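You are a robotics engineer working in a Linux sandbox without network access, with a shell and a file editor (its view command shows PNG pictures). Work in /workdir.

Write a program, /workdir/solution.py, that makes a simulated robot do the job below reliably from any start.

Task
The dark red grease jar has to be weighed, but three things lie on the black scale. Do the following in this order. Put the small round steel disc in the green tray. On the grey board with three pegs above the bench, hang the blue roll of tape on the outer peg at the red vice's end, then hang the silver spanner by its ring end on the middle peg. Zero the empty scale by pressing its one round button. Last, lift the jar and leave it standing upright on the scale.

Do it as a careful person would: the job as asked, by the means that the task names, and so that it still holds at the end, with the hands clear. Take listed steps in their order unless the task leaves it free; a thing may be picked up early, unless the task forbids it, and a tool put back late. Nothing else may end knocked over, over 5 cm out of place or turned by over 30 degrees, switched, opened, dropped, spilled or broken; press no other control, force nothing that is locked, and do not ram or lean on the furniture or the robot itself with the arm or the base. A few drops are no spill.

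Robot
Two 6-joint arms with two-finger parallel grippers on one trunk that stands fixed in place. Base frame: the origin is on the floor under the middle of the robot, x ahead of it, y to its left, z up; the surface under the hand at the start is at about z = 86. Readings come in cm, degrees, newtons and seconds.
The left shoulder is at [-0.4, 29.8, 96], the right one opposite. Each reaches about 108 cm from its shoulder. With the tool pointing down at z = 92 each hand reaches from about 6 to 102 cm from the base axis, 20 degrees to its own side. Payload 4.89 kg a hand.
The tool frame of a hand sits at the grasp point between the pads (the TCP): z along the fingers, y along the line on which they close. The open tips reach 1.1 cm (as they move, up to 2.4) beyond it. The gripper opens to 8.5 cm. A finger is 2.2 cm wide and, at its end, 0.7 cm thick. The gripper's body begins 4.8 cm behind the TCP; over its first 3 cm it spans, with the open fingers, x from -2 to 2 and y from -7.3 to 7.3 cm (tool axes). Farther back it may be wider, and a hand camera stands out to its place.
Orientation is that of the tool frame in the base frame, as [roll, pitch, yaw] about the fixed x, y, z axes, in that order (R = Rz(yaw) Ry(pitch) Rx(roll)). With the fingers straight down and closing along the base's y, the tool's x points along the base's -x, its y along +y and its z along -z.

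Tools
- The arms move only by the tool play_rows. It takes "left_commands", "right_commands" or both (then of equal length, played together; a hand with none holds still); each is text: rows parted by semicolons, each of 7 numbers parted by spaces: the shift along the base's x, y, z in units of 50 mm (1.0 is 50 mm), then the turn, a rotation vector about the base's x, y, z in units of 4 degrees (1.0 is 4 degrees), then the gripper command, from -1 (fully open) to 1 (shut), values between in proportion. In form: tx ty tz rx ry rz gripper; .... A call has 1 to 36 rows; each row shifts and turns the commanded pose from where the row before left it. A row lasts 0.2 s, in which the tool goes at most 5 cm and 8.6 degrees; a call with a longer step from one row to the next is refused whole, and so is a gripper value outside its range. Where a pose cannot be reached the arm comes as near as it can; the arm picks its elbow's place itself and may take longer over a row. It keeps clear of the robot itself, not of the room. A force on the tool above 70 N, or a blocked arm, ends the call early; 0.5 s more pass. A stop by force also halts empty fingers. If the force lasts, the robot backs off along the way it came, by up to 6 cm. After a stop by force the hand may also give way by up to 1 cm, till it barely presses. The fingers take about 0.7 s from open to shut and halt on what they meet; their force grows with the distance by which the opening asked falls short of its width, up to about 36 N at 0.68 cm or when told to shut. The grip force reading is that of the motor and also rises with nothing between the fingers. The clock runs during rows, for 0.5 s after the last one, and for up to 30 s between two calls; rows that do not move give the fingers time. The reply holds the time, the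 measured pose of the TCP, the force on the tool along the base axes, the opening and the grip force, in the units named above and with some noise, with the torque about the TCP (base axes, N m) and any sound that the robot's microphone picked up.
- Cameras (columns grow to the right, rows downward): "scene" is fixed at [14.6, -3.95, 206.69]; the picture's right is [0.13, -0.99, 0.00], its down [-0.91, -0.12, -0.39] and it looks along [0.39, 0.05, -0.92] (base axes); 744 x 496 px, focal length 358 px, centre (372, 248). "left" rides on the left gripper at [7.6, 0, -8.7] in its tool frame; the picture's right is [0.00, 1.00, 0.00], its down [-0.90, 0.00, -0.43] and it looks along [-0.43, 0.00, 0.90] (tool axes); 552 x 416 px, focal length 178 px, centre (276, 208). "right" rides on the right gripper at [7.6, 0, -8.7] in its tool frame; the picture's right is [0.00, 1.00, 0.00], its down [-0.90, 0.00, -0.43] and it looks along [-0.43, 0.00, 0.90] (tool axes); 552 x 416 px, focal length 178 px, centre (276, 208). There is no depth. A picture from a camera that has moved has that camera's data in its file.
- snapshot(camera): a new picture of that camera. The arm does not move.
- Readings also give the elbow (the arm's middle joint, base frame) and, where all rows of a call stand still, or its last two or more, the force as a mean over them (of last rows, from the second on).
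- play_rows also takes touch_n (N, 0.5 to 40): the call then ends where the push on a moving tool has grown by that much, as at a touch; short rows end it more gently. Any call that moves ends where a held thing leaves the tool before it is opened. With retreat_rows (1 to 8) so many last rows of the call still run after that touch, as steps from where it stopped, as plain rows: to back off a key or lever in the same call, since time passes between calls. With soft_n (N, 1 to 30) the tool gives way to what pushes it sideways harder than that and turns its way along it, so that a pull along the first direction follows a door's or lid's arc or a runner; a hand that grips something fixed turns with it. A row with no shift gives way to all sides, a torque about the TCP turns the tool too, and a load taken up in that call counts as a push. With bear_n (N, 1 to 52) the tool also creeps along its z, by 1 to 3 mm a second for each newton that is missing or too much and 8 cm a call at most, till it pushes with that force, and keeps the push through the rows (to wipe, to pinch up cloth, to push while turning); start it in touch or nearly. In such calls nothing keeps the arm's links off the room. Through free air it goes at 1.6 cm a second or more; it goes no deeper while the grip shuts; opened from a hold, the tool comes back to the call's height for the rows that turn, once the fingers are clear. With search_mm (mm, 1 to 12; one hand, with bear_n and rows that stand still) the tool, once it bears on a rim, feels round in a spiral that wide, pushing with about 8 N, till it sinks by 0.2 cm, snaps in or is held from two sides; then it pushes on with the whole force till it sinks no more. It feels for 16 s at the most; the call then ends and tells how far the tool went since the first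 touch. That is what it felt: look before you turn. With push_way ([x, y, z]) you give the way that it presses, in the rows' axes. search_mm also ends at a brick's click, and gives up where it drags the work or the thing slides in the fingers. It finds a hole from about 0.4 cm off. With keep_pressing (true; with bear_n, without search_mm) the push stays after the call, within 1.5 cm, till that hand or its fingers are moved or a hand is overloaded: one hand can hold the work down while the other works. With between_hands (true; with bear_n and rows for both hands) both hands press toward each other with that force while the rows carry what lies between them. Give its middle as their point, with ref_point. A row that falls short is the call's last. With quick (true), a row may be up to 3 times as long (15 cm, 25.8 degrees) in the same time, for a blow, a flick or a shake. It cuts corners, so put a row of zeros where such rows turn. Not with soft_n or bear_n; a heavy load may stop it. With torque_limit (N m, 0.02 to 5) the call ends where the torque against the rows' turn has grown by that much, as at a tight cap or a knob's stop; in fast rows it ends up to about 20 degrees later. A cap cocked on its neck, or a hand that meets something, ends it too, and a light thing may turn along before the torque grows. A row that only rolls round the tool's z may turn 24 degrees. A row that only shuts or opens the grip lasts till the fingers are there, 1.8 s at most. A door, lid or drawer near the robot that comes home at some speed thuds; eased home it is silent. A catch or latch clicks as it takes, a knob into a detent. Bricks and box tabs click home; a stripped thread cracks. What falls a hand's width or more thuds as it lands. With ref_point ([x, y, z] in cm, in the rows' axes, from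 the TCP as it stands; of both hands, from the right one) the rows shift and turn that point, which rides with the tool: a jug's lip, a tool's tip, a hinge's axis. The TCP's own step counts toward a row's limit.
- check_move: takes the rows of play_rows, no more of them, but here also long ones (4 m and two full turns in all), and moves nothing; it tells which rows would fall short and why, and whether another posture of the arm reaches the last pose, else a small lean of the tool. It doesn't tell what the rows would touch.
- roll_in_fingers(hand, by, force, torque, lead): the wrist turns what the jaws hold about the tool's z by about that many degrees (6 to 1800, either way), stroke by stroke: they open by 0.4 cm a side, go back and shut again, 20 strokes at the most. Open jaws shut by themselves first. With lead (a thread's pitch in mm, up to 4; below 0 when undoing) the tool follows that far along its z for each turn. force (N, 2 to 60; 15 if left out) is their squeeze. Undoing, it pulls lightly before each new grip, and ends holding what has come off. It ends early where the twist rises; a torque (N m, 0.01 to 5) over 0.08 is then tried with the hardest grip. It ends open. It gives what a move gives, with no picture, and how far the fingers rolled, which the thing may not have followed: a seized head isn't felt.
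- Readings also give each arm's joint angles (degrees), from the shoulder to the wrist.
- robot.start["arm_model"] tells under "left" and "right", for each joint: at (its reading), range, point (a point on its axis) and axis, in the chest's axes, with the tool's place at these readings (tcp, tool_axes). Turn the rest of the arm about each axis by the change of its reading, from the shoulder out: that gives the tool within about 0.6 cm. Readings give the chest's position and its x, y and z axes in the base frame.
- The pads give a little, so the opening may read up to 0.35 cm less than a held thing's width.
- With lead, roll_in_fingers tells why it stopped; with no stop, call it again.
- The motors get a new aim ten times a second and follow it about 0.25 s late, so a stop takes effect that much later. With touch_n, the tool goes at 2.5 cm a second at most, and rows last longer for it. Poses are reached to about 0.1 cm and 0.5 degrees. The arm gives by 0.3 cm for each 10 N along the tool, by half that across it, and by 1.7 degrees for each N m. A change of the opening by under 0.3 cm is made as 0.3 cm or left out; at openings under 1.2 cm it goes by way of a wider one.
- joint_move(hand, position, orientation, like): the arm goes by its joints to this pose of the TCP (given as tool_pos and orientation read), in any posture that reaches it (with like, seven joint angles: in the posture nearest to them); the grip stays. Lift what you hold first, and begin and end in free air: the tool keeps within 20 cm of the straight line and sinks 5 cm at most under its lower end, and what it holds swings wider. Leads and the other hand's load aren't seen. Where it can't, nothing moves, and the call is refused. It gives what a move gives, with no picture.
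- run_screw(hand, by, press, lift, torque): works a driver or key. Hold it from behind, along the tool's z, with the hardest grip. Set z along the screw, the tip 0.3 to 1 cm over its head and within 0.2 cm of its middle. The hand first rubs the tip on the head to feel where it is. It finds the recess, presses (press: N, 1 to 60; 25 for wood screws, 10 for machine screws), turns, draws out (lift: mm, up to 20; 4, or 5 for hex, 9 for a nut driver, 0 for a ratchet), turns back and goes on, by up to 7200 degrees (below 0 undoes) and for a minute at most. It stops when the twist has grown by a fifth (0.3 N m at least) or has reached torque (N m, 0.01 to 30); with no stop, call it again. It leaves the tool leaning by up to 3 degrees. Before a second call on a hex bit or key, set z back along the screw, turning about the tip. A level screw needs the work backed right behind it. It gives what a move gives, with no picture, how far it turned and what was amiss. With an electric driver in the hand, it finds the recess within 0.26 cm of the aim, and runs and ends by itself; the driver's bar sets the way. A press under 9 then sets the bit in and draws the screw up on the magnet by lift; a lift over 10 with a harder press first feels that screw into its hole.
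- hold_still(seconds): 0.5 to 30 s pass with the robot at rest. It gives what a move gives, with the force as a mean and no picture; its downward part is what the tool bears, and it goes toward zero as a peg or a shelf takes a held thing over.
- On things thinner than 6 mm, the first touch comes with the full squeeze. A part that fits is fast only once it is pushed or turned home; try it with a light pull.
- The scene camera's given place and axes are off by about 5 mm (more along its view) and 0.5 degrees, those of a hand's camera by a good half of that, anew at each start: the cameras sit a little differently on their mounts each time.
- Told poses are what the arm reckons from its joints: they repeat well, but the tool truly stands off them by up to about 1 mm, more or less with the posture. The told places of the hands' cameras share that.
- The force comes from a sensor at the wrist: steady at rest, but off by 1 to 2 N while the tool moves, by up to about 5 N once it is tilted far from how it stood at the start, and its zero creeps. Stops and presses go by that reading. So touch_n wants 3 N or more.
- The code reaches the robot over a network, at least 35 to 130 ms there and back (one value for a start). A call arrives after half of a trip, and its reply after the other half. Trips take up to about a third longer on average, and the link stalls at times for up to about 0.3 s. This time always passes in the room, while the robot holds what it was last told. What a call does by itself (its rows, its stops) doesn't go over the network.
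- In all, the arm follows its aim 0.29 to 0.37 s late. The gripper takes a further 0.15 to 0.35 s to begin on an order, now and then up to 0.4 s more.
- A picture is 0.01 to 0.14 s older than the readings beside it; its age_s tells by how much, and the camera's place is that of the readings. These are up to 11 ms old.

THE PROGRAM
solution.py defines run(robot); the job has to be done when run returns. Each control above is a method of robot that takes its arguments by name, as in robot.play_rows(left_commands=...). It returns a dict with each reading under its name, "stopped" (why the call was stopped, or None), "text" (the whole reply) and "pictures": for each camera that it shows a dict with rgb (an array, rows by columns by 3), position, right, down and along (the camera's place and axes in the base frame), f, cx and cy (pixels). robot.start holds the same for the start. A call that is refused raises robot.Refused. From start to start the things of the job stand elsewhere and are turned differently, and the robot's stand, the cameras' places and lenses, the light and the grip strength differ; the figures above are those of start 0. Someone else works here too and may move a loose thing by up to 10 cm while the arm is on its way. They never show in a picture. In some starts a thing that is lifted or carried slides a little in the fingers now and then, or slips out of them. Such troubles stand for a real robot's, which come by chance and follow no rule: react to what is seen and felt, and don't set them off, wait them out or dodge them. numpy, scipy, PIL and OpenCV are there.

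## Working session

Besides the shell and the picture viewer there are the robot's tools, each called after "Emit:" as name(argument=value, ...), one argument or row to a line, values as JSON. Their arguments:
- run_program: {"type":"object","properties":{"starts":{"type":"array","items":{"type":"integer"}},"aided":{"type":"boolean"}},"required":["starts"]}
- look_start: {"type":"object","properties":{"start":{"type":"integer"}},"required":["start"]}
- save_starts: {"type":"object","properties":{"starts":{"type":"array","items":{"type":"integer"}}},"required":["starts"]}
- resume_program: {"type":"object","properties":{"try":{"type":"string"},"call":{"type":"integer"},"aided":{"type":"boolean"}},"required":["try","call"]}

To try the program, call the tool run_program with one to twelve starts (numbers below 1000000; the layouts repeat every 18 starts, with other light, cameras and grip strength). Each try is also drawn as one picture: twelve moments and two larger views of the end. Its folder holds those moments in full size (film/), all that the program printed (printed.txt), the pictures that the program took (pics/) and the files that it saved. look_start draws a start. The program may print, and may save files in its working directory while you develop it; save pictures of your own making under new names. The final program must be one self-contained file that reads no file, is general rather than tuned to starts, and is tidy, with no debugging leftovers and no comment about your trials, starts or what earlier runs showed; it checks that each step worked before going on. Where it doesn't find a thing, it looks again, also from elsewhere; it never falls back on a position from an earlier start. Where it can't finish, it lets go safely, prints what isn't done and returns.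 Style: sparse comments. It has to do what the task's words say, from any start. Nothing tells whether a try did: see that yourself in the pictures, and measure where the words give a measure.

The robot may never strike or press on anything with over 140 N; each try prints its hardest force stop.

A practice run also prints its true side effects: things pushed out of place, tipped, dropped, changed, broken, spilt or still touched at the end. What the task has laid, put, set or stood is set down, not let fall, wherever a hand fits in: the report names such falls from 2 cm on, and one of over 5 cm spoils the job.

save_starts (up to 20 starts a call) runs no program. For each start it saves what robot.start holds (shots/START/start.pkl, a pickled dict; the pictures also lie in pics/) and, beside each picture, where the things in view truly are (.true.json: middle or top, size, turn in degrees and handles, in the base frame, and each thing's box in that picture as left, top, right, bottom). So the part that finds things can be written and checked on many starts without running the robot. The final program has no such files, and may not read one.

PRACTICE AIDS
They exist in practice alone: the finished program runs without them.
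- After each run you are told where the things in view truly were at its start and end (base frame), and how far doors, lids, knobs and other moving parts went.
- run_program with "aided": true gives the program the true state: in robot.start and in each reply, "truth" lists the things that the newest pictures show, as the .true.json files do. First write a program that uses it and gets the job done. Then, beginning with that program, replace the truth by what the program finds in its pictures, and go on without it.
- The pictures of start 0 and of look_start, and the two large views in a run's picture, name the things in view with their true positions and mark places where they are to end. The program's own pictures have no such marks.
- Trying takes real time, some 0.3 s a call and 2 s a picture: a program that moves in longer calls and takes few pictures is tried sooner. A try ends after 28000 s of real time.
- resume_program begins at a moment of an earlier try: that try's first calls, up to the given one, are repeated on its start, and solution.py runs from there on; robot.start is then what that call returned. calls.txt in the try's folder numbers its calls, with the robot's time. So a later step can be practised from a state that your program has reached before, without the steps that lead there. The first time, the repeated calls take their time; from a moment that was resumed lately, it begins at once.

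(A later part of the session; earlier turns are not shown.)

View /tmp/m0.png

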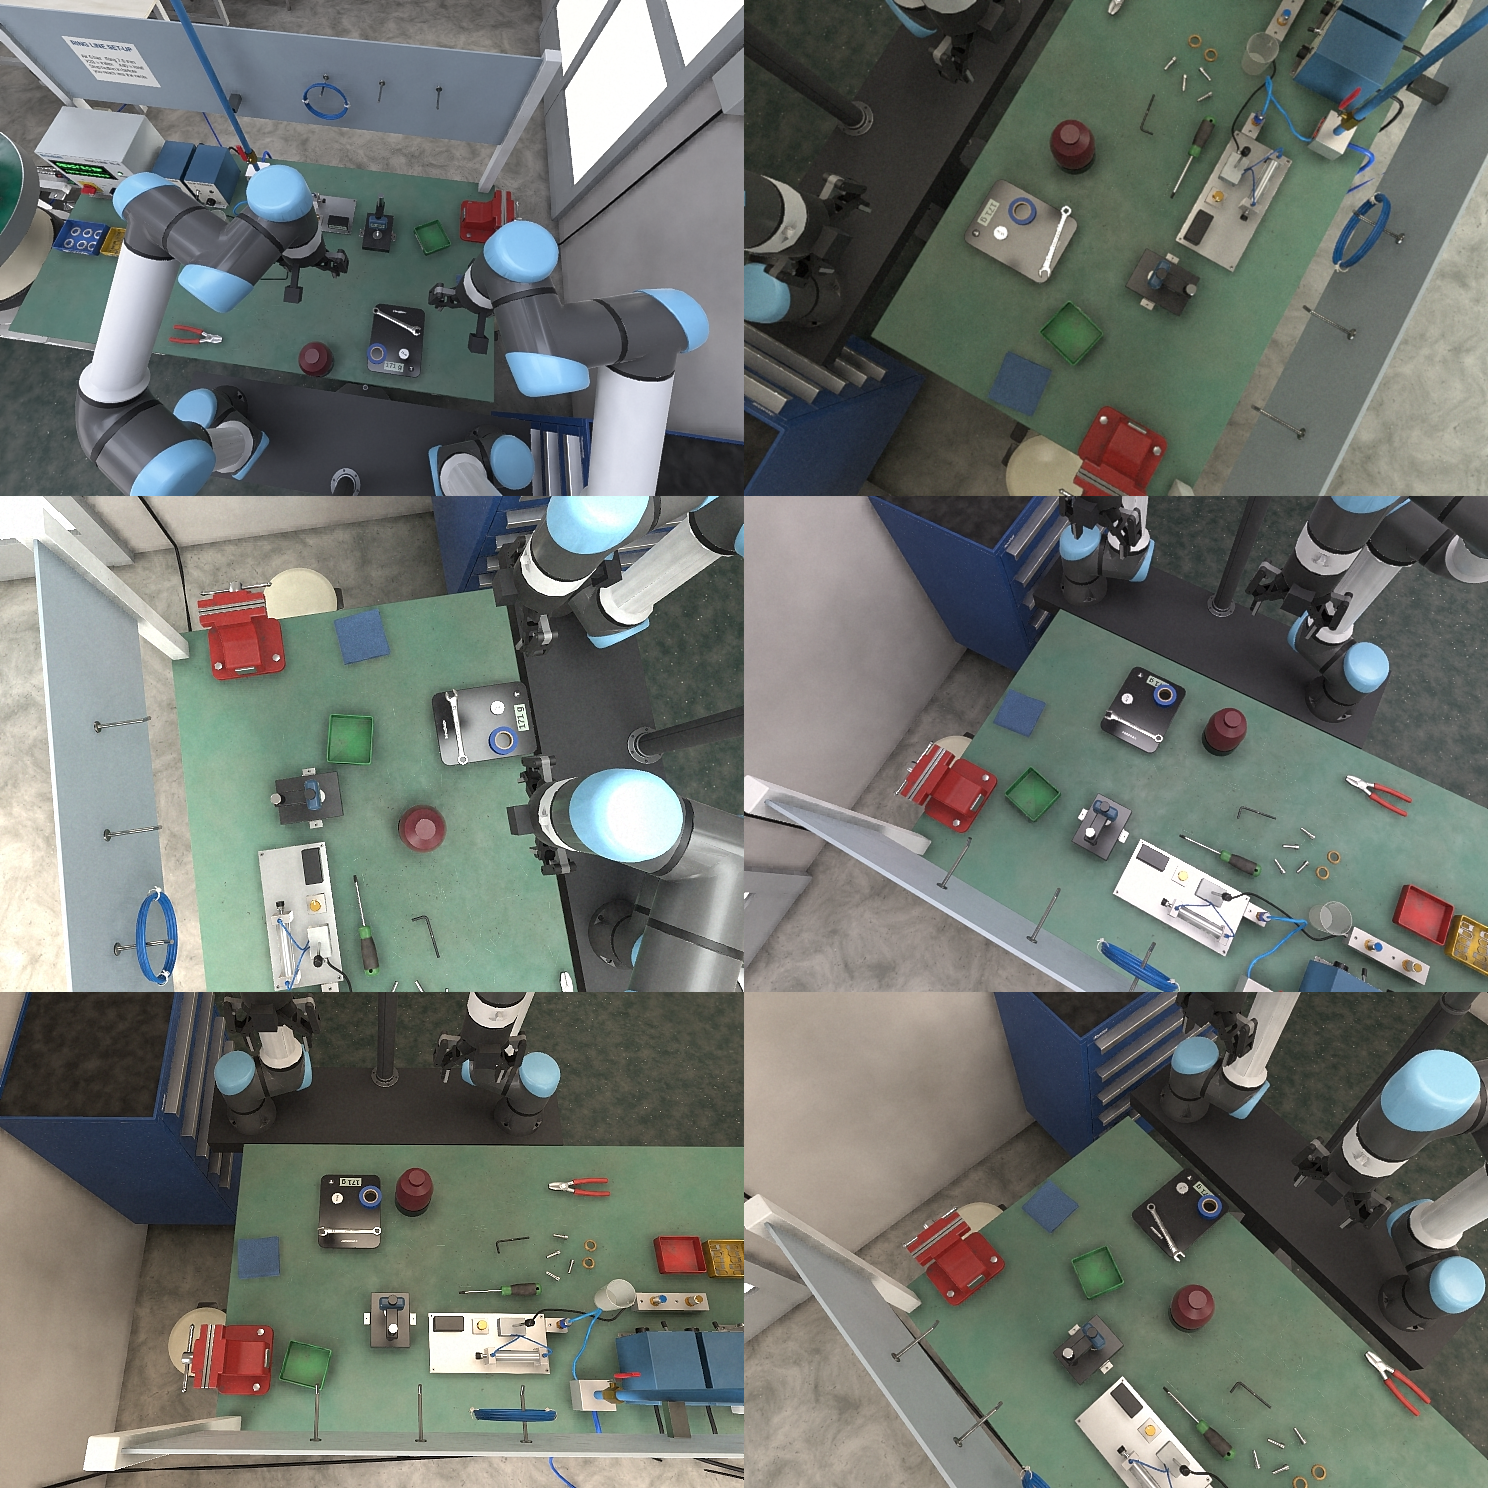

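View /tmp/m1.png

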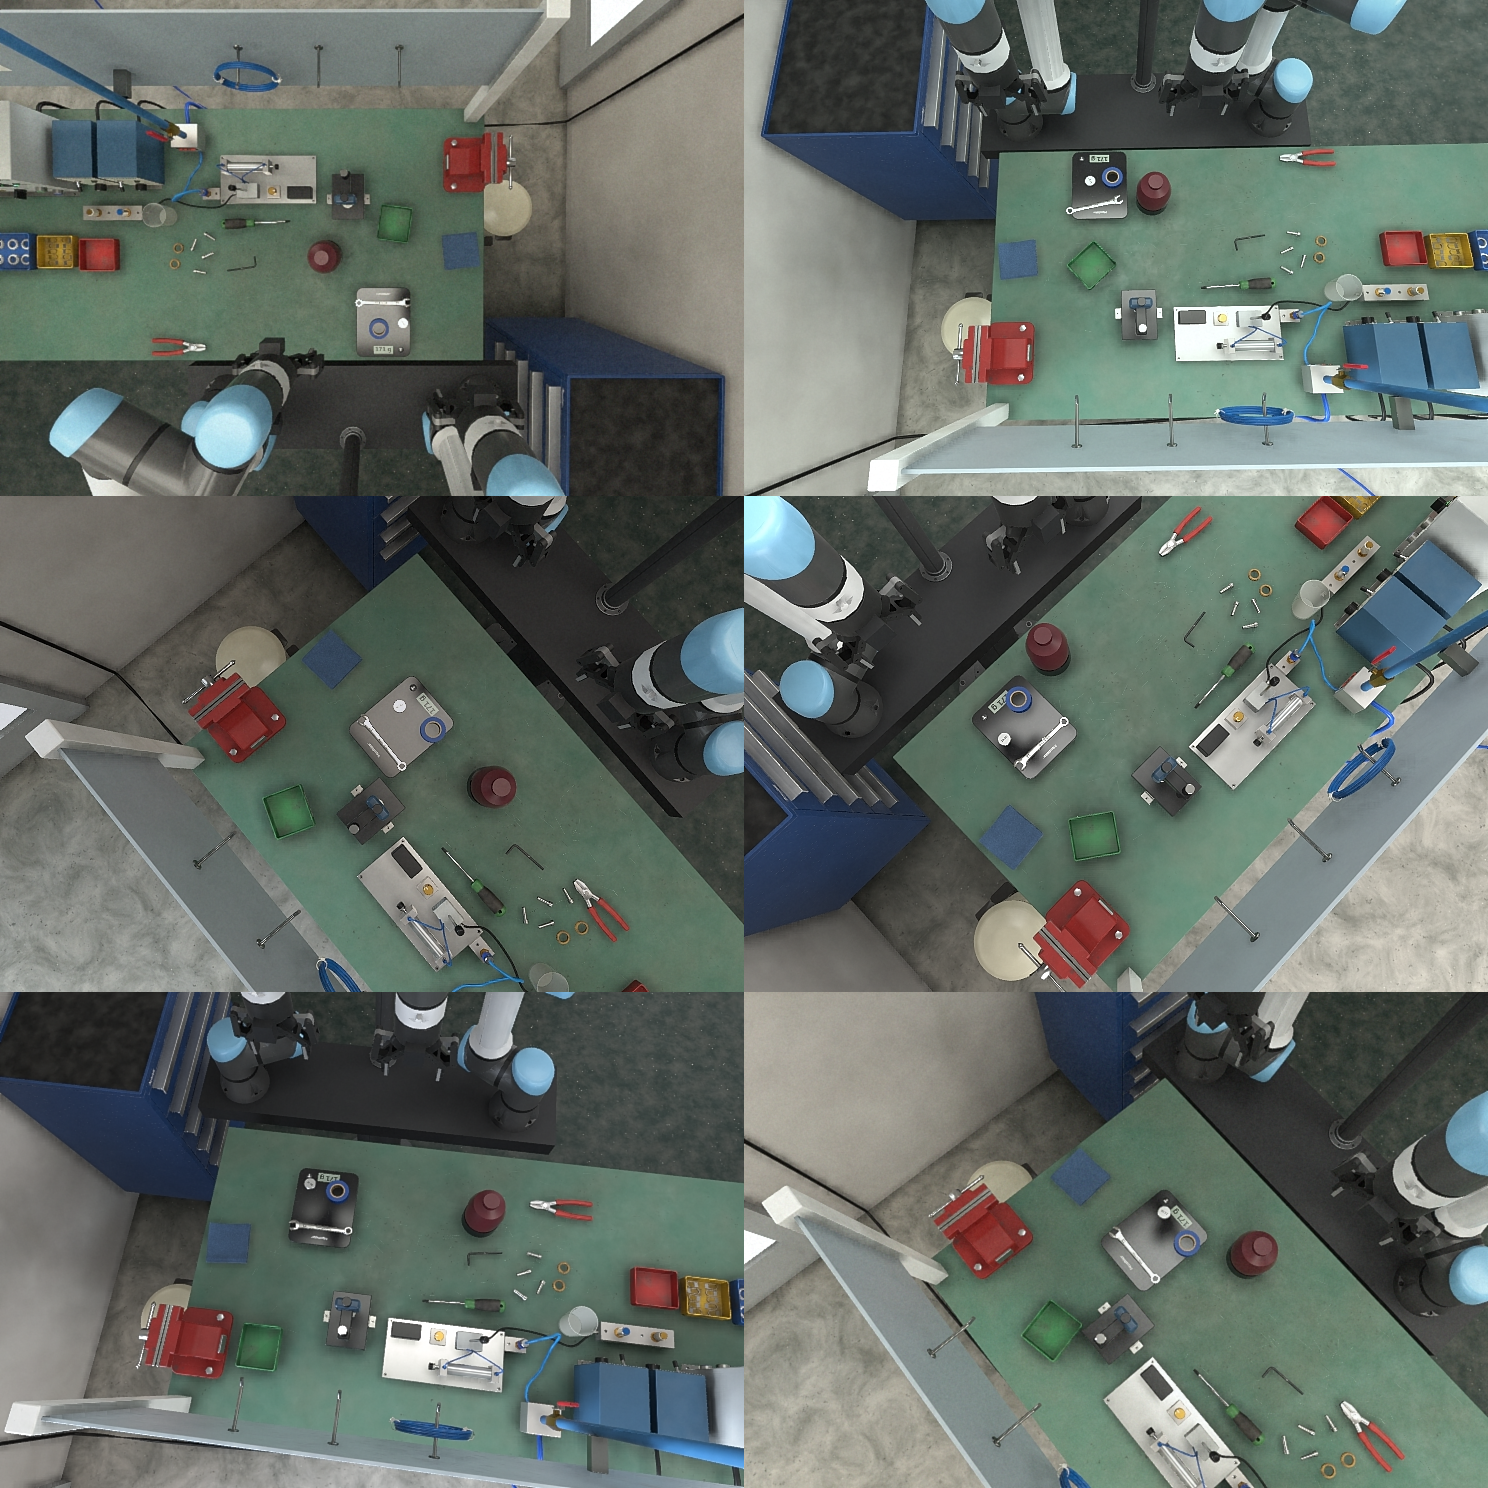

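View /tmp/m2.png

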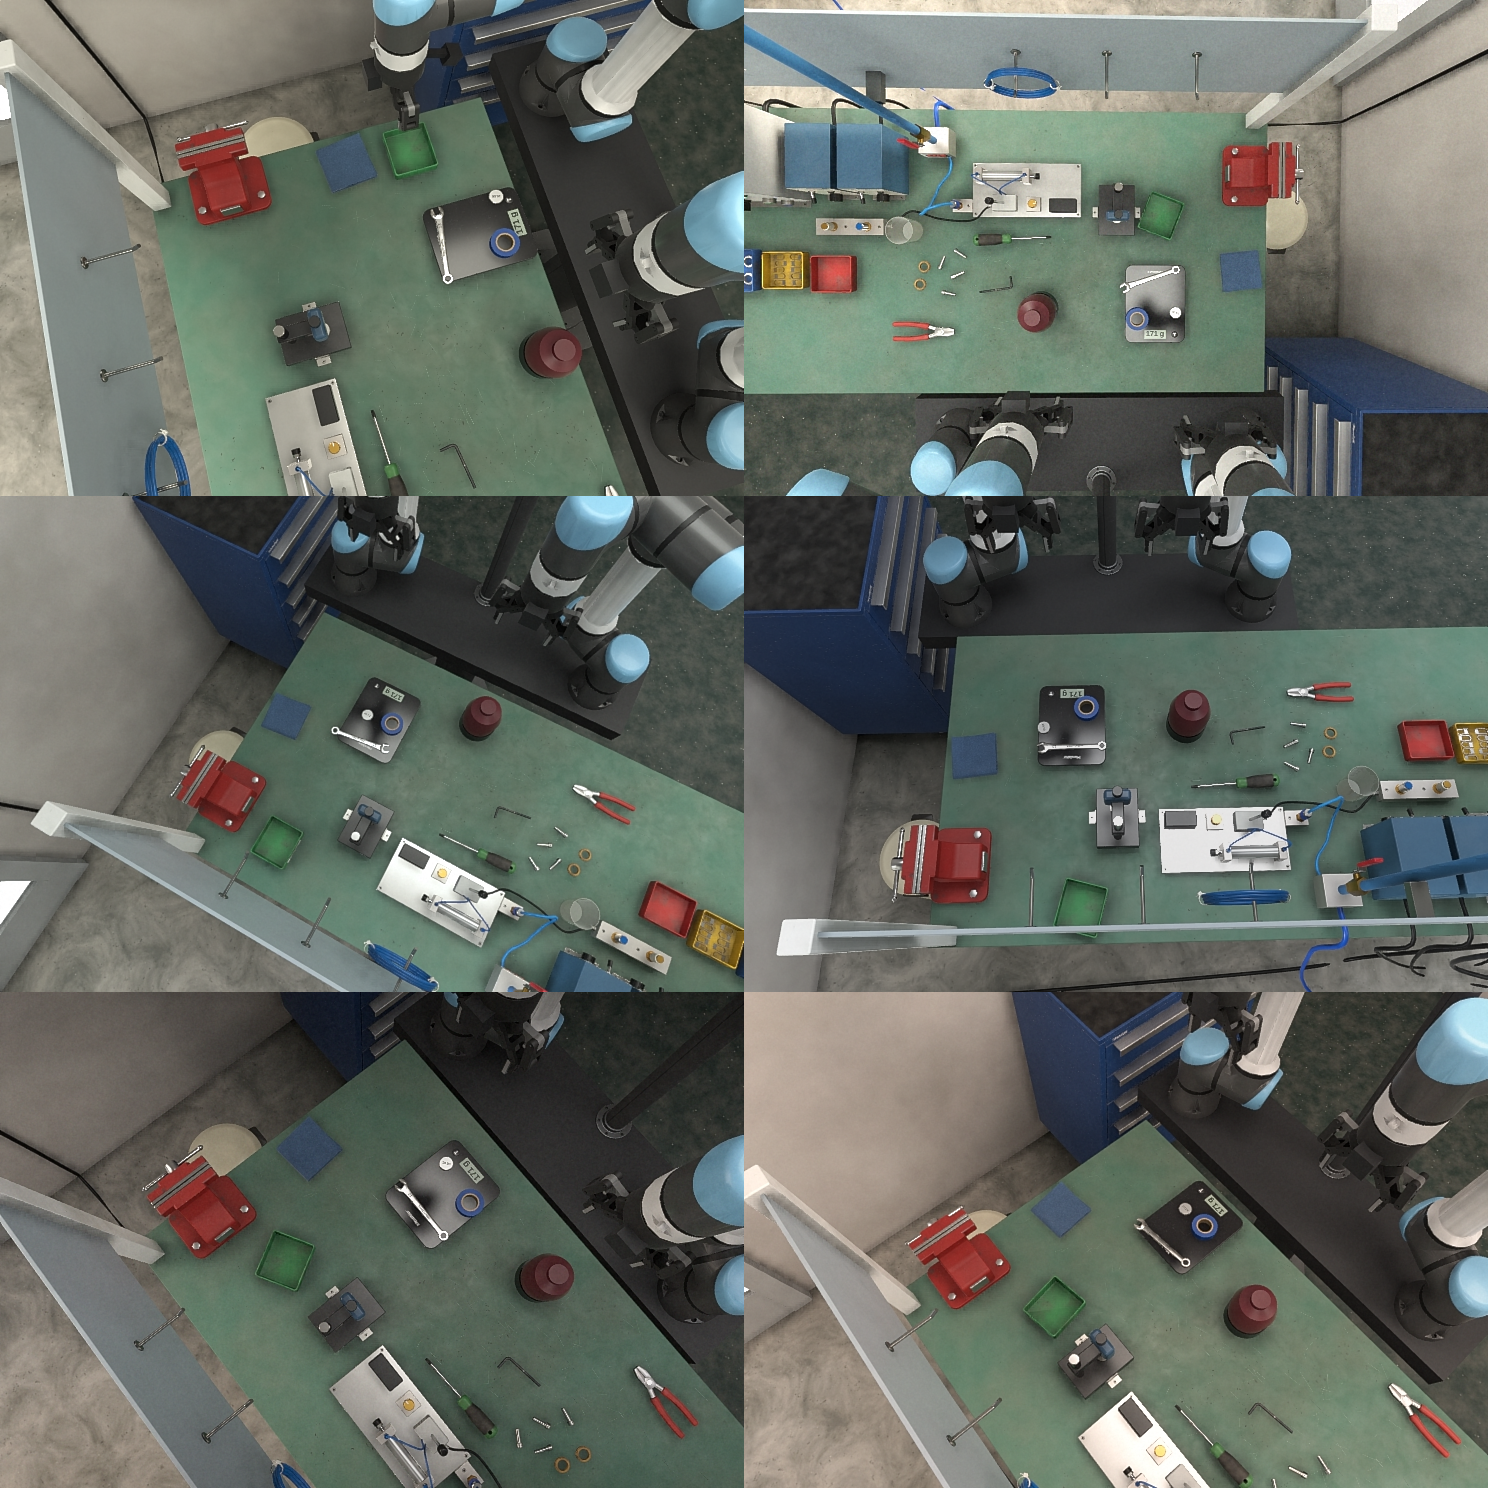

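```bash
mkdir -p /workdir/dev; cd /workdir; cat > dev/lib0.py <<'EOF'
import pickle, os, sys
import numpy as np
from scipy.spatial.transform import Rotation as Rot

def down(yaw):
    return Rot.from_euler('xyz', [180, 0, 180 + yaw], degrees=True).as_matrix()

def frame(z, x):
    z = np.array(z, float); z /= np.linalg.norm(z)
    x = np.array(x, float); x -= z * (x @ z); x /= np.linalg.norm(x)
    return np.column_stack([x, np.cross(z, x), z])

class R:
    def __init__(s, robot):
        s.r = robot; s.last = robot.start; s.g = {'left': -1, 'right': -1}; s.n = 0
    def pose(s, h):
        return np.array(s.last[h + '_tool_pos']), Rot.from_euler('xyz', s.last[h + '_orientation'], degrees=True).as_matrix()
    def go(s, h, p, Rm=None, g=None, step=4.0, **kw):
        p0, R0 = s.pose(h)
        if Rm is None: Rm = R0
        if g is not None: s.g[h] = g
        d = np.array(p) - p0; w = Rot.from_matrix(Rm @ R0.T).as_rotvec(degrees=True)
        n = int(max(1, np.ceil(np.linalg.norm(d) / step), np.ceil(np.linalg.norm(w) / 8)))
        row = ' '.join('%.5f' % v for v in [*(d / n / 5), *(w / n / 4), s.g[h]])
        while n > 0:
            s.last = s.r.play_rows(**{h + '_commands': ';'.join([row] * min(n, 36))}, **kw); n -= 36
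        print('go', h, np.round(p, 2), '->', s.last[h + '_tool_pos'], s.last[h + '_orientation'], s.last[h + '_joint angles'], 'F', s.last[h + '_ft_force'], 'op', s.last[h + '_opening'], s.last[h + '_grip_force'], s.last['stopped'], list(s.last['pictures']), s.last['time_s'])
        return s.last
    def grip(s, h, g, rows=1):
        s.g[h] = g
        s.last = s.r.play_rows(**{h + '_commands': ';'.join(['0 0 0 0 0 0 %.4f' % g] * rows)})
        print('grip', g, s.last[h + '_opening'], s.last[h + '_grip_force'], s.last[h + '_ft_force'], s.last['time_s'])
    def snap(s, c, name):
        o = s.r.snapshot(camera=c)
        s.n += 1
        pickle.dump(o, open('%02d_%s.pkl' % (s.n, name), 'wb'))
        return o
EOF
cat dev/lib0.py > solution.py; cat >> solution.py <<'EOF'

def run(robot):
    print(os.getcwd(), os.listdir('.'), os.path.exists('/workdir/dev'), sys.version)
    r = R(robot)
    T = {t['name']: t for t in robot.start['truth']} if isinstance(robot.start['truth'], list) else None
    print(robot.start['truth'])
    r.go('left', [35, 45, 130], down(0))
    print(r.last['text'])
    r.go('right', [40, -10, 110], down(0)); o = r.snap('right', 'scale22'); print(o['text']); print(o.keys())
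    r.go('right', [38, -10, 97], down(0)); r.snap('right', 'scale10')
    r.go('right', [45, -10, 94], down(0)); r.snap('right', 'span')
    r.go('right', [32, -13, 94], down(0)); r.snap('right', 'btn')
    r.go('right', [40, -10, 112], down(0))
    r.go('right', [28, 14, 112], down(0)); r.snap('right', 'jar')
    r.go('right', [40, -5, 112], down(0))
    r.go('right', [40, -5, 97], frame([-0.6, 0.8, -0.5], [0, 0, 1]) if False else down(0))
    r.go('right', [72, -19, 105], down(0)); r.snap('right', 'tray')
    r.go('right', [60, -15, 120], down(0))
    r.go('right', [72, -12, 132], frame([1, 0, 0], [0, 0, -1])); r.snap('right', 'peg_far'); r.snap('scene', 'scene')
    r.go('right', [80, -12, 136], frame([1, 0, 0], [0, 0, -1])); r.snap('right', 'peg_near')
    r.go('right', [80, -4, 140], frame([1, 0, 0], [0, 0, -1])); r.snap('right', 'peg_side')
    r.go('right', [80, -20, 140], frame([1, 0, 0], [0, 0, -1])); r.snap('right', 'peg_side2')
EOF
```

```text
(no output)
```

Emit:
run_program(
  starts=[0],
  aided=true,
)

```text
start 0: the program ran to its end; ended at 29 s after 26 calls; force stops 0; side effects: none; picture: runs/002_start0/film.png
truly, at the start (base frame, cm): steel setting disc middle [30.3, -12.7, 88.3], turned -120.0 degrees; green pass tray middle [72.7, -18.7, 87.5], turned -151.0 degrees; insulating tape middle [29.1, -4.2, 88.7], turned 166.0 degrees; right peg top [93.0, -12.0, 132.3], turned -90.0 degrees; spanner middle [40.4, -9.2, 88.2], turned -108.0 degrees; middle peg top [93.0, 4.0, 132.3], turned -90.0 degrees; parts scale tare button middle [26.1, -15.5, 87.9], slid to -0.0 (shut 0.0, open 0.2); grease jar middle [24.5, 13.9, 93.5], turned -13.0 degrees; parts scale pan top [36.5, -10.0, 87.8], turned -90.0 degrees
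truly, at the end (base frame, cm): steel setting disc middle [30.3, -12.7, 88.3], turned -120.0 degrees; green pass tray middle [72.7, -18.7, 87.5], turned -151.0 degrees; insulating tape middle [29.1, -4.2, 88.7], turned 166.0 degrees; right peg top [93.0, -12.0, 132.3], turned -90.0 degrees; spanner middle [40.4, -9.2, 88.2], turned -108.0 degrees; middle peg top [93.0, 4.0, 132.3], turned -90.0 degrees; parts scale tare button middle [26.1, -15.5, 87.9], slid to -0.0 (shut 0.0, open 0.2); grease jar middle [24.5, 13.9, 93.5], turned -13.0 degrees; parts scale pan top [36.5, -10.0, 87.8], turned -90.0 degrees; tied hose coil middle [93.3, 20.0, 126.5], turned -90.0 degrees
truly, parts that move: parts scale tare button slides from 0 (shut) to 2 (open) mm: -0 at the start, -0 to -0 on the way, -0 at the end; gauge plunger slides from 0 (shut) to 40 (open) mm: -0 at the start, -0 to -0 on the way, -0 at the end; throttle knob turns from -90 (shut) to 90 (open) degrees: 90 at the start, 90 to 90 on the way, 90 at the end; vice jaw slides from 0 (shut) to 80 (open) mm: -0 at the start, -0 to -0 on the way, -0 at the end; vice screw bar turns from 0 (shut) to 200 (open) degrees: -0 at the start, -0 to -0 on the way, -0 at the end
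58.5, 49.3, 90.0, 17.1]
right_elbow: [-0.7, -43.3, 138.01]
left joints allow a turn about the tool's z of: [140.0, -200.0]
chest position: [-0.01, -0.0, 95.98]
chest axes: [[1.0, 0.0, 0.0001], [0.0, 1.0, 0.0001], [-0.0001, -0.0001, 1.0]]
go right [ 40 -10 110] -> [40.01, -9.95, 109.99] [-179.9, -0.1, -180.0] [26.6, -5.6, 0.0, 101.6, 95.8, 90.0, 26.7] F [0.1, -0.2, 0.6] op 8.53 0.1 None [] 4.8
taken
dict_keys(['stopped', 'text', 'taken', 'truth', 'pictures'])
go right [ 38 -10  97] -> [38.03, -9.98, 97.04] [180.0, 0.0, -180.0] [27.8, -2.6, 0.0, 118.7, 116.0, 90.0, 27.8] F [0.5, 0.3, 0.2] op 8.53 0.2 None [] 6.4
go right [ 45 -10  94] -> [44.98, -10.02, 93.94] [180.0, -0.2, -180.0] [23.9, 6.8, 0.0, 114.0, 120.5, 89.9, 23.9] F [-0.2, -0.2, 0.2] op 8.53 0.0 None [] 7.6
go right [ 32 -13  94] -> [31.94, -13.01, 93.98] [179.8, 0.3, -180.0] [28.0, -10.2, 0.0, 130.4, 120.6, 90.0, 28.0] F [0.4, 0.3, 0.1] op 8.53 0.1 None [] 9.1
go right [ 40 -10 112] -> [40.02, -10.03, 112.05] [179.9, 0.2, -180.0] [26.5, -6.1, 0.0, 99.1, 93.2, 90.0, 26.5] F [-0.1, 0.1, -0.4] op 8.53 0.0 None [] 10.9
go right [ 28  14 112] -> [27.94, 14.07, 111.87] [-179.8, -0.3, -180.0] [55.7, 13.1, 0.0, 78.7, 91.5, 89.9, 55.7] F [0.6, -0.2, -0.3] op 8.53 0.1 None [] 13.2
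go right [ 40  -5 112] -> [40.04, -5.14, 112.03] [-180.0, 0.0, -180.0] [31.8, -1.1, 0.0, 94.4, 93.3, 90.0, 31.8] F [0.1, 0.2, 0.1] op 8.53 0.0 None [] 15.1
go right [40 -5 97] -> [40.0, -4.89, 97.01] [-179.8, 0.1, -180.0] [32.2, 4.4, 0.0, 111.6, 116.0, 90.2, 32.2] F [0.2, -0.4, 0.5] op 8.53 0.1 None [] 16.6
go right [ 72 -19 105] -> [72.1, -19.06, 105.01] [179.9, 0.0, 180.0] [8.1, 27.6, 0.0, 68.8, 96.5, 89.9, 8.1] F [0.3, 0.3, 0.0] op 8.53 0.0 None [] 19.1
go right [ 60 -15 120] -> [59.89, -15.0, 120.04] [-180.0, 0.2, 180.0] [13.8, 13.8, 0.0, 66.1, 80.0, 90.1, 13.8] F [0.8, -0.1, -1.0] op 8.53 0.0 None [] 20.9
go right [ 72 -12 132] -> [72.09, -11.98, 131.96] [161.4, 89.6, 161.4] [20.6, 18.1, 0.0, 93.3, 201.0, 110.6, 0.2] F [-1.0, -1.2, -0.7] op 8.53 0.0 None [] 24.1
go right [ 80 -12 136] -> [79.98, -12.04, 136.03] [-82.8, 89.7, -82.6] [17.6, 25.3, 0.0, 77.0, 192.4, 107.4, -0.3] F [-0.7, -0.6, -0.2] op 8.53 0.1 None [] 25.6
go right [ 80  -4 140] -> [80.04, -3.96, 140.03] [78.4, 89.8, 78.2] [25.1, 31.4, 0.0, 61.8, 183.4, 115.3, 0.2] F [-0.8, -1.1, 0.0] op 8.53 0.2 None [] 26.9
go right [ 80 -20 140] -> [79.96, -20.02, 140.0] [52.3, 89.7, 52.3] [9.6, 19.3, 0.0, 79.8, 189.3, 99.6, 0.2] F [-0.4, -0.5, -0.2] op 8.53 0.0 None [] 28.7
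```

```bash
cd /workdir; ls -R runs/002_start0 | head -60; head -c 5000 runs/002_start0/printed.txt; cat runs/002_start0/calls.txt | head -30
```

```text
runs/002_start0:
01_scale22.pkl
02_scale10.pkl
03_span.pkl
04_btn.pkl
05_jar.pkl
06_tray.pkl
07_peg_far.pkl
08_scene.pkl
09_peg_near.pkl
10_peg_side.pkl
11_peg_side2.pkl
calls.txt
film
film.png
pics
printed.txt
solution.py

runs/002_start0/film:
00_0s.png
01_6s.png
02_6s.png
03_13s.png
04_13s.png
05_19s.png
06_19s.png
07_24s.png
08_24s.png
09_24s.png
10_24s.png
11_29s.png

runs/002_start0/pics:
000_left.json
000_left.png
000_right.json
000_right.png
000_scene.json
000_scene.png
003_right.json
003_right.png
006_right.json
006_right.png
008_right.json
008_right.png
010_right.json
010_right.png
014_right.json
014_right.png
019_right.json
019_right.png
022_right.json
022_right.png
024_scene.json
024_scene.png
026_right.json
026_right.png
028_right.json
028_right.png
/workdir/runs/002_start0 ['.link', 'solution.py', 'printed.txt', 'pics'] True 3.13.15 (main, Aug  5 2026, 12:25:43) [GCC 15.3.0]
[{'name': 'steel setting disc', 'centre': [30.3, -12.7, 88.3], 'size': [3.2, 3.2, 1.0], 'yaw': -120.0, 'tilt': 0, 'foot_top_z': [87.8, 88.8]}, {'name': 'green pass tray', 'centre': [72.7, -18.7, 87.5], 'size': [11.0, 10.0, 3.0], 'yaw': -151.0, 'tilt': 0, 'foot_top_z': [86.0, 89.0]}, {'name': 'insulating tape', 'centre': [29.1, -4.2, 88.7], 'size': [6.2, 6.2, 1.9], 'yaw': 166.0, 'tilt': 0, 'foot_top_z': [87.8, 89.7]}, {'name': 'right peg', 'top': [93.0, -12.0, 132.3], 'size': [0.8, 7.0], 'yaw': -90.0}, {'name': 'spanner', 'centre': [40.4, -9.2, 88.2], 'size': [17.4, 3.0, 0.9], 'yaw': -108.0, 'tilt': 1, 'foot_top_z': [87.6, 88.7], 'handles': [[40.3, -9.3, 88.2]]}, {'name': 'middle peg', 'top': [93.0, 4.0, 132.3], 'size': [0.8, 7.0], 'yaw':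 -90.0}, {'name': 'parts scale tare button', 'centre': [26.1, -15.5, 87.9], 'handles': [[26.1, -15.5, 88.1]], 'moves': 'slides', 'axis': [0.0, 0.0, -1.0], 'now': -0.0, 'shut_open': [0.0, 0.2]}, {'name': 'grease jar', 'centre': [24.5, 13.9, 93.5], 'size': [10.0, 10.0, 15.0], 'yaw': -13.0, 'tilt': 0, 'foot_top_z': [86.0, 101.0]}, {'name': 'parts scale pan', 'top': [36.5, -10.0, 87.8], 'size': [14.6, 14.0], 'yaw': -90.0}]
go left [ 35  45 130] -> [34.95, 44.99, 130.04] [-179.8, 0.0, 180.0] [-33.5, -25.1, 0.0, 84.8, 59.6, 89.8, -33.6] F [0.1, -0.2, -0.3] op 8.53 0.1 None [] 2.5
time_s: 2.5
left_tool_pos: [34.95, 44.99, 130.04]
left_orientation: [-179.8, 0.0, 180.0]
left_ft_force: [0.1, -0.2, -0.3]
left_torque: [0.03, -0.02, 0.0]
left_opening: 8.53
left_grip_force: 0.1
left_joint angles: [-33.5, -25.1, 0.0, 84.8, 59.6, 89.8, -33.6]
left_elbow: [-8.6, 31.5, 134.49]
right_tool_pos: [33.53, -19.5, 139.27]
right_orientation: [180.0, 0.0, -180.0]
right_ft_force: [0.0, 0.0, -0.3]
right_torque: [-0.01, 0.01, 0.0]
right_opening: 8.53
right_grip_force: 0.0
right_joint angles: [17.1, -9.2, 0.0, 58.5, 49.3, 90.0, 17.1]
right_elbow: [-0.7, -43.3, 138.01]
left joints allow a turn about the tool's z of: [140.0, -200.0]
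chest position: [-0.01, -0.0, 95.98]
chest axes: [[1.0, 0.0, 0.0001], [0.0, 1.0, 0.0001], [-0.0001, -0.0001, 1.0]]
go right [ 40 -10 110] -> [40.01, -9.95, 109.99] [-179.9, -0.1, -180.0] [26.6, -5.6, 0.0, 101.6, 95.8, 90.0, 26.7] F [0.1, -0.2, 0.6] op 8.53 0.1 None [] 4.8
taken
dict_keys(['stopped', 'text', 'taken', 'truth', 'pictures'])
go right [ 38 -10  97] -> [38.03, -9.98, 97.04] [180.0, 0.0, -180.0] [27.8, -2.6, 0.0, 118.7, 116.0, 90.0, 27.8] F [0.5, 0.3, 0.2] op 8.53 0.2 None [] 6.4
go right [ 45 -10  94] -> [44.98, -10.02, 93.94] [180.0, -0.2, -180.0] [23.9, 6.8, 0.0, 114.0, 120.5, 89.9, 23.9] F [-0.2, -0.2, 0.2] op 8.53 0.0 None [] 7.6
go right [ 32 -13  94] -> [31.94, -13.01, 93.98] [179.8, 0.3, -180.0] [28.0, -10.2, 0.0, 130.4, 120.6, 90.0, 28.0] F [0.4, 0.3, 0.1] op 8.53 0.1 None [] 9.1
go right [ 40 -10 112] -> [40.02, -10.03, 112.05] [179.9, 0.2, -180.0] [26.5, -6.1, 0.0, 99.1, 93.2, 90.0, 26.5] F [-0.1, 0.1, -0.4] op 8.53 0.0 None [] 10.9
go right [ 28  14 112] -> [27.94, 14.07, 111.87] [-179.8, -0.3, -180.0] [55.7, 13.1, 0.0, 78.7, 91.5, 89.9, 55.7] F [0.6, -0.2, -0.3] op 8.53 0.1 None [] 13.2
go right [ 40  -5 112] -> [40.04, -5.14, 112.03] [-180.0, 0.0, -180.0] [31.8, -1.1, 0.0, 94.4, 93.3, 90.0, 31.8] F [0.1, 0.2, 0.1] op 8.53 0.0 None [] 15.1
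go right [40 -5 97] -> [40.0, -4.89, 97.01] [-179.8, 0.1, -180.0] [32.2, 4.4, 0.0, 111.6, 116.0, 90.2, 32.2] F [0.2, -0.4, 0.5] op 8.53 0.1 None [] 16.6
go right [ 72 -19 105] -> [72.1, -19.06, 105.01] [179.9, 0.0, 180.0] [8.1, 27.6, 0.0, 68.8, 96.5, 89.9, 8.1] F [0.3, 0.3, 0.0] op 8.53 0.0 None [] 19.1
go right [ 60 -15 120] -> [59.89, -15.0, 120.04] [-180.0, 0.2, 180.0] [13.8, 13.8, 0.0, 66.1, 80.0, 90.1, 13.8] F [0.8, -0.1, -1.0] op 8.53 0.0 None [] 20.9
go right [ 72 -12 132] -> [72.09, -11.98, 131.96] [161.4, 89.6, 161.4] [20.6, 18.1, 0.0, 93.3, 201.0, 110.6, 0.2] F [-1.0, -1.2, -0.7] op 8.53 0.0 None [] 24.1
go right [ 80 -12 136] -> [79.98, -12.04, 136.03] [-82.8, 89.7, -82.6] [17.6, 25.3, 0.0, 77.0, 192.4, 107.4, -0.3] F [-0.7, -0.6, -0.2] op 8.53 0.1 None [] 25.6
go right [ 80  -4 140] -> [80.04, -3.96, 140.03] [78.4, 89.8, 78.2] [25.1, 31.4, 0.0, 61.8, 183.4, 115.3, 0.2] F [-0.8, -1.1, 0.0] op 8.53 0.2 None [] 26.9
go right [ 80 -20 140] -> [79.96, -20.02, 140.0] [52.3, 89.7, 52.3] [9.6, 19.3, 0.0, 79.8, 189.3, 99.6, 0.2] F [-0.4, -0.5, -0.2] op 8.53 0.0 None [] 28.7
1 2.5 s play_rows
2 4.8 s play_rows
3 4.9 s snapshot
4 6.4 s play_rows
5 6.4 s snapshot
6 7.6 s play_rows
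7 7.6 s snapshot
8 9.1 s play_rows
9 9.2 s snapshot
10 10.9 s play_rows
11 13.2 s play_rows
12 13.2 s snapshot
13 15.1 s play_rows
14 16.6 s play_rows
15 19.1 s play_rows
16 19.2 s snapshot
17 20.9 s play_rows
18 24.1 s play_rows
19 24.2 s snapshot
20 24.2 s snapshot
21 25.6 s play_rows
22 25.6 s snapshot
23 26.9 s play_rows
24 27.0 s snapshot
25 28.7 s play_rows
26 28.8 s snapshot
```

View /workdir/runs/002_start0/film.png

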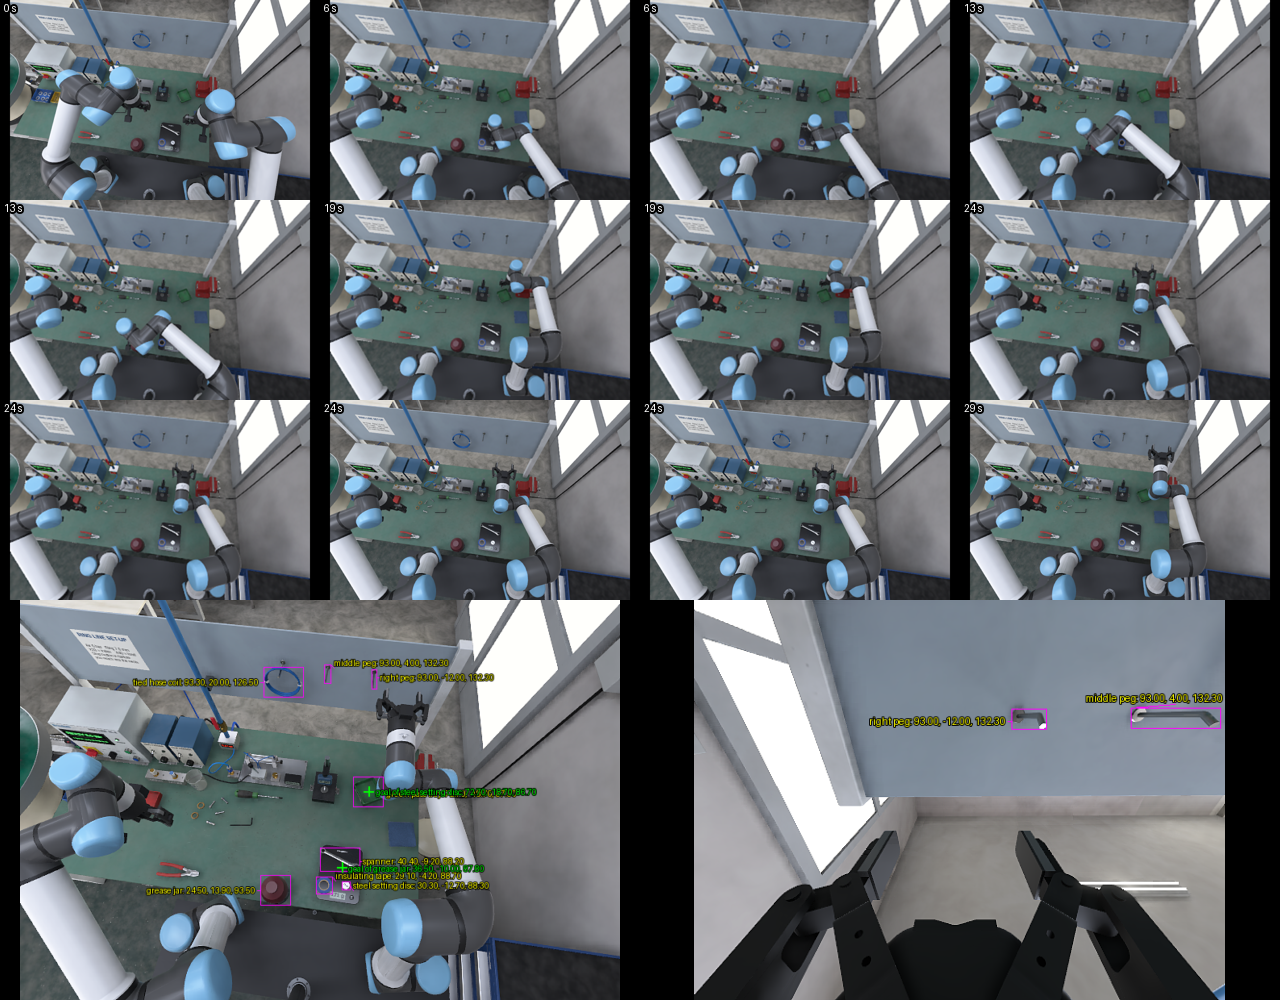

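```bash
cd /workdir; cat > dev/mont.py <<'EOF'
import sys, cv2, numpy as np
def mont(files, out, cols=2, scale=1.0, crop=None):
    ims=[]
    for f in files:
        im=cv2.imread(f) if isinstance(f,str) else f
        if crop: im=im[crop[1]:crop[3],crop[0]:crop[2]]
        im=cv2.resize(im,None,fx=scale,fy=scale,interpolation=cv2.INTER_CUBIC)
        if isinstance(f,str): cv2.putText(im,'/'.join(f.split('/')[-3:]),(3,12),0,0.4,(0,255,255),1)
        ims.append(im)
    H=max(i.shape[0] for i in ims); W=max(i.shape[1] for i in ims)
    rows=(len(ims)+cols-1)//cols
    M=np.zeros((rows*H,cols*W,3),np.uint8)
    for k,i in enumerate(ims): M[k//cols*H:k//cols*H+i.shape[0],k%cols*W:k%cols*W+i.shape[1]]=i
    cv2.imwrite(out,M)
if __name__=='__main__':
    mont(sys.argv[3:],'/tmp/v.png',int(sys.argv[1]),float(sys.argv[2]))
EOF
P=runs/002_start0/pics; python3 dev/mont.py 2 1.4 $P/003_right.png $P/006_right.png $P/008_right.png $P/010_right.png $P/014_right.png $P/019_right.png; cp /tmp/v.png /tmp/v1.png;  python3 dev/mont.py 2 1.4 $P/022_right.png $P/026_right.png $P/028_right.png; ls $P
```

```text
000_left.json
000_left.png
000_right.json
000_right.png
000_scene.json
000_scene.png
003_right.json
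003_right.png
006_right.json
006_right.png
008_right.json
008_right.png
010_right.json
010_right.png
014_right.json
014_right.png
019_right.json
019_right.png
022_right.json
022_right.png
024_scene.json
024_scene.png
026_right.json
026_right.png
028_right.json
028_right.png
030_right.json
030_right.png
```

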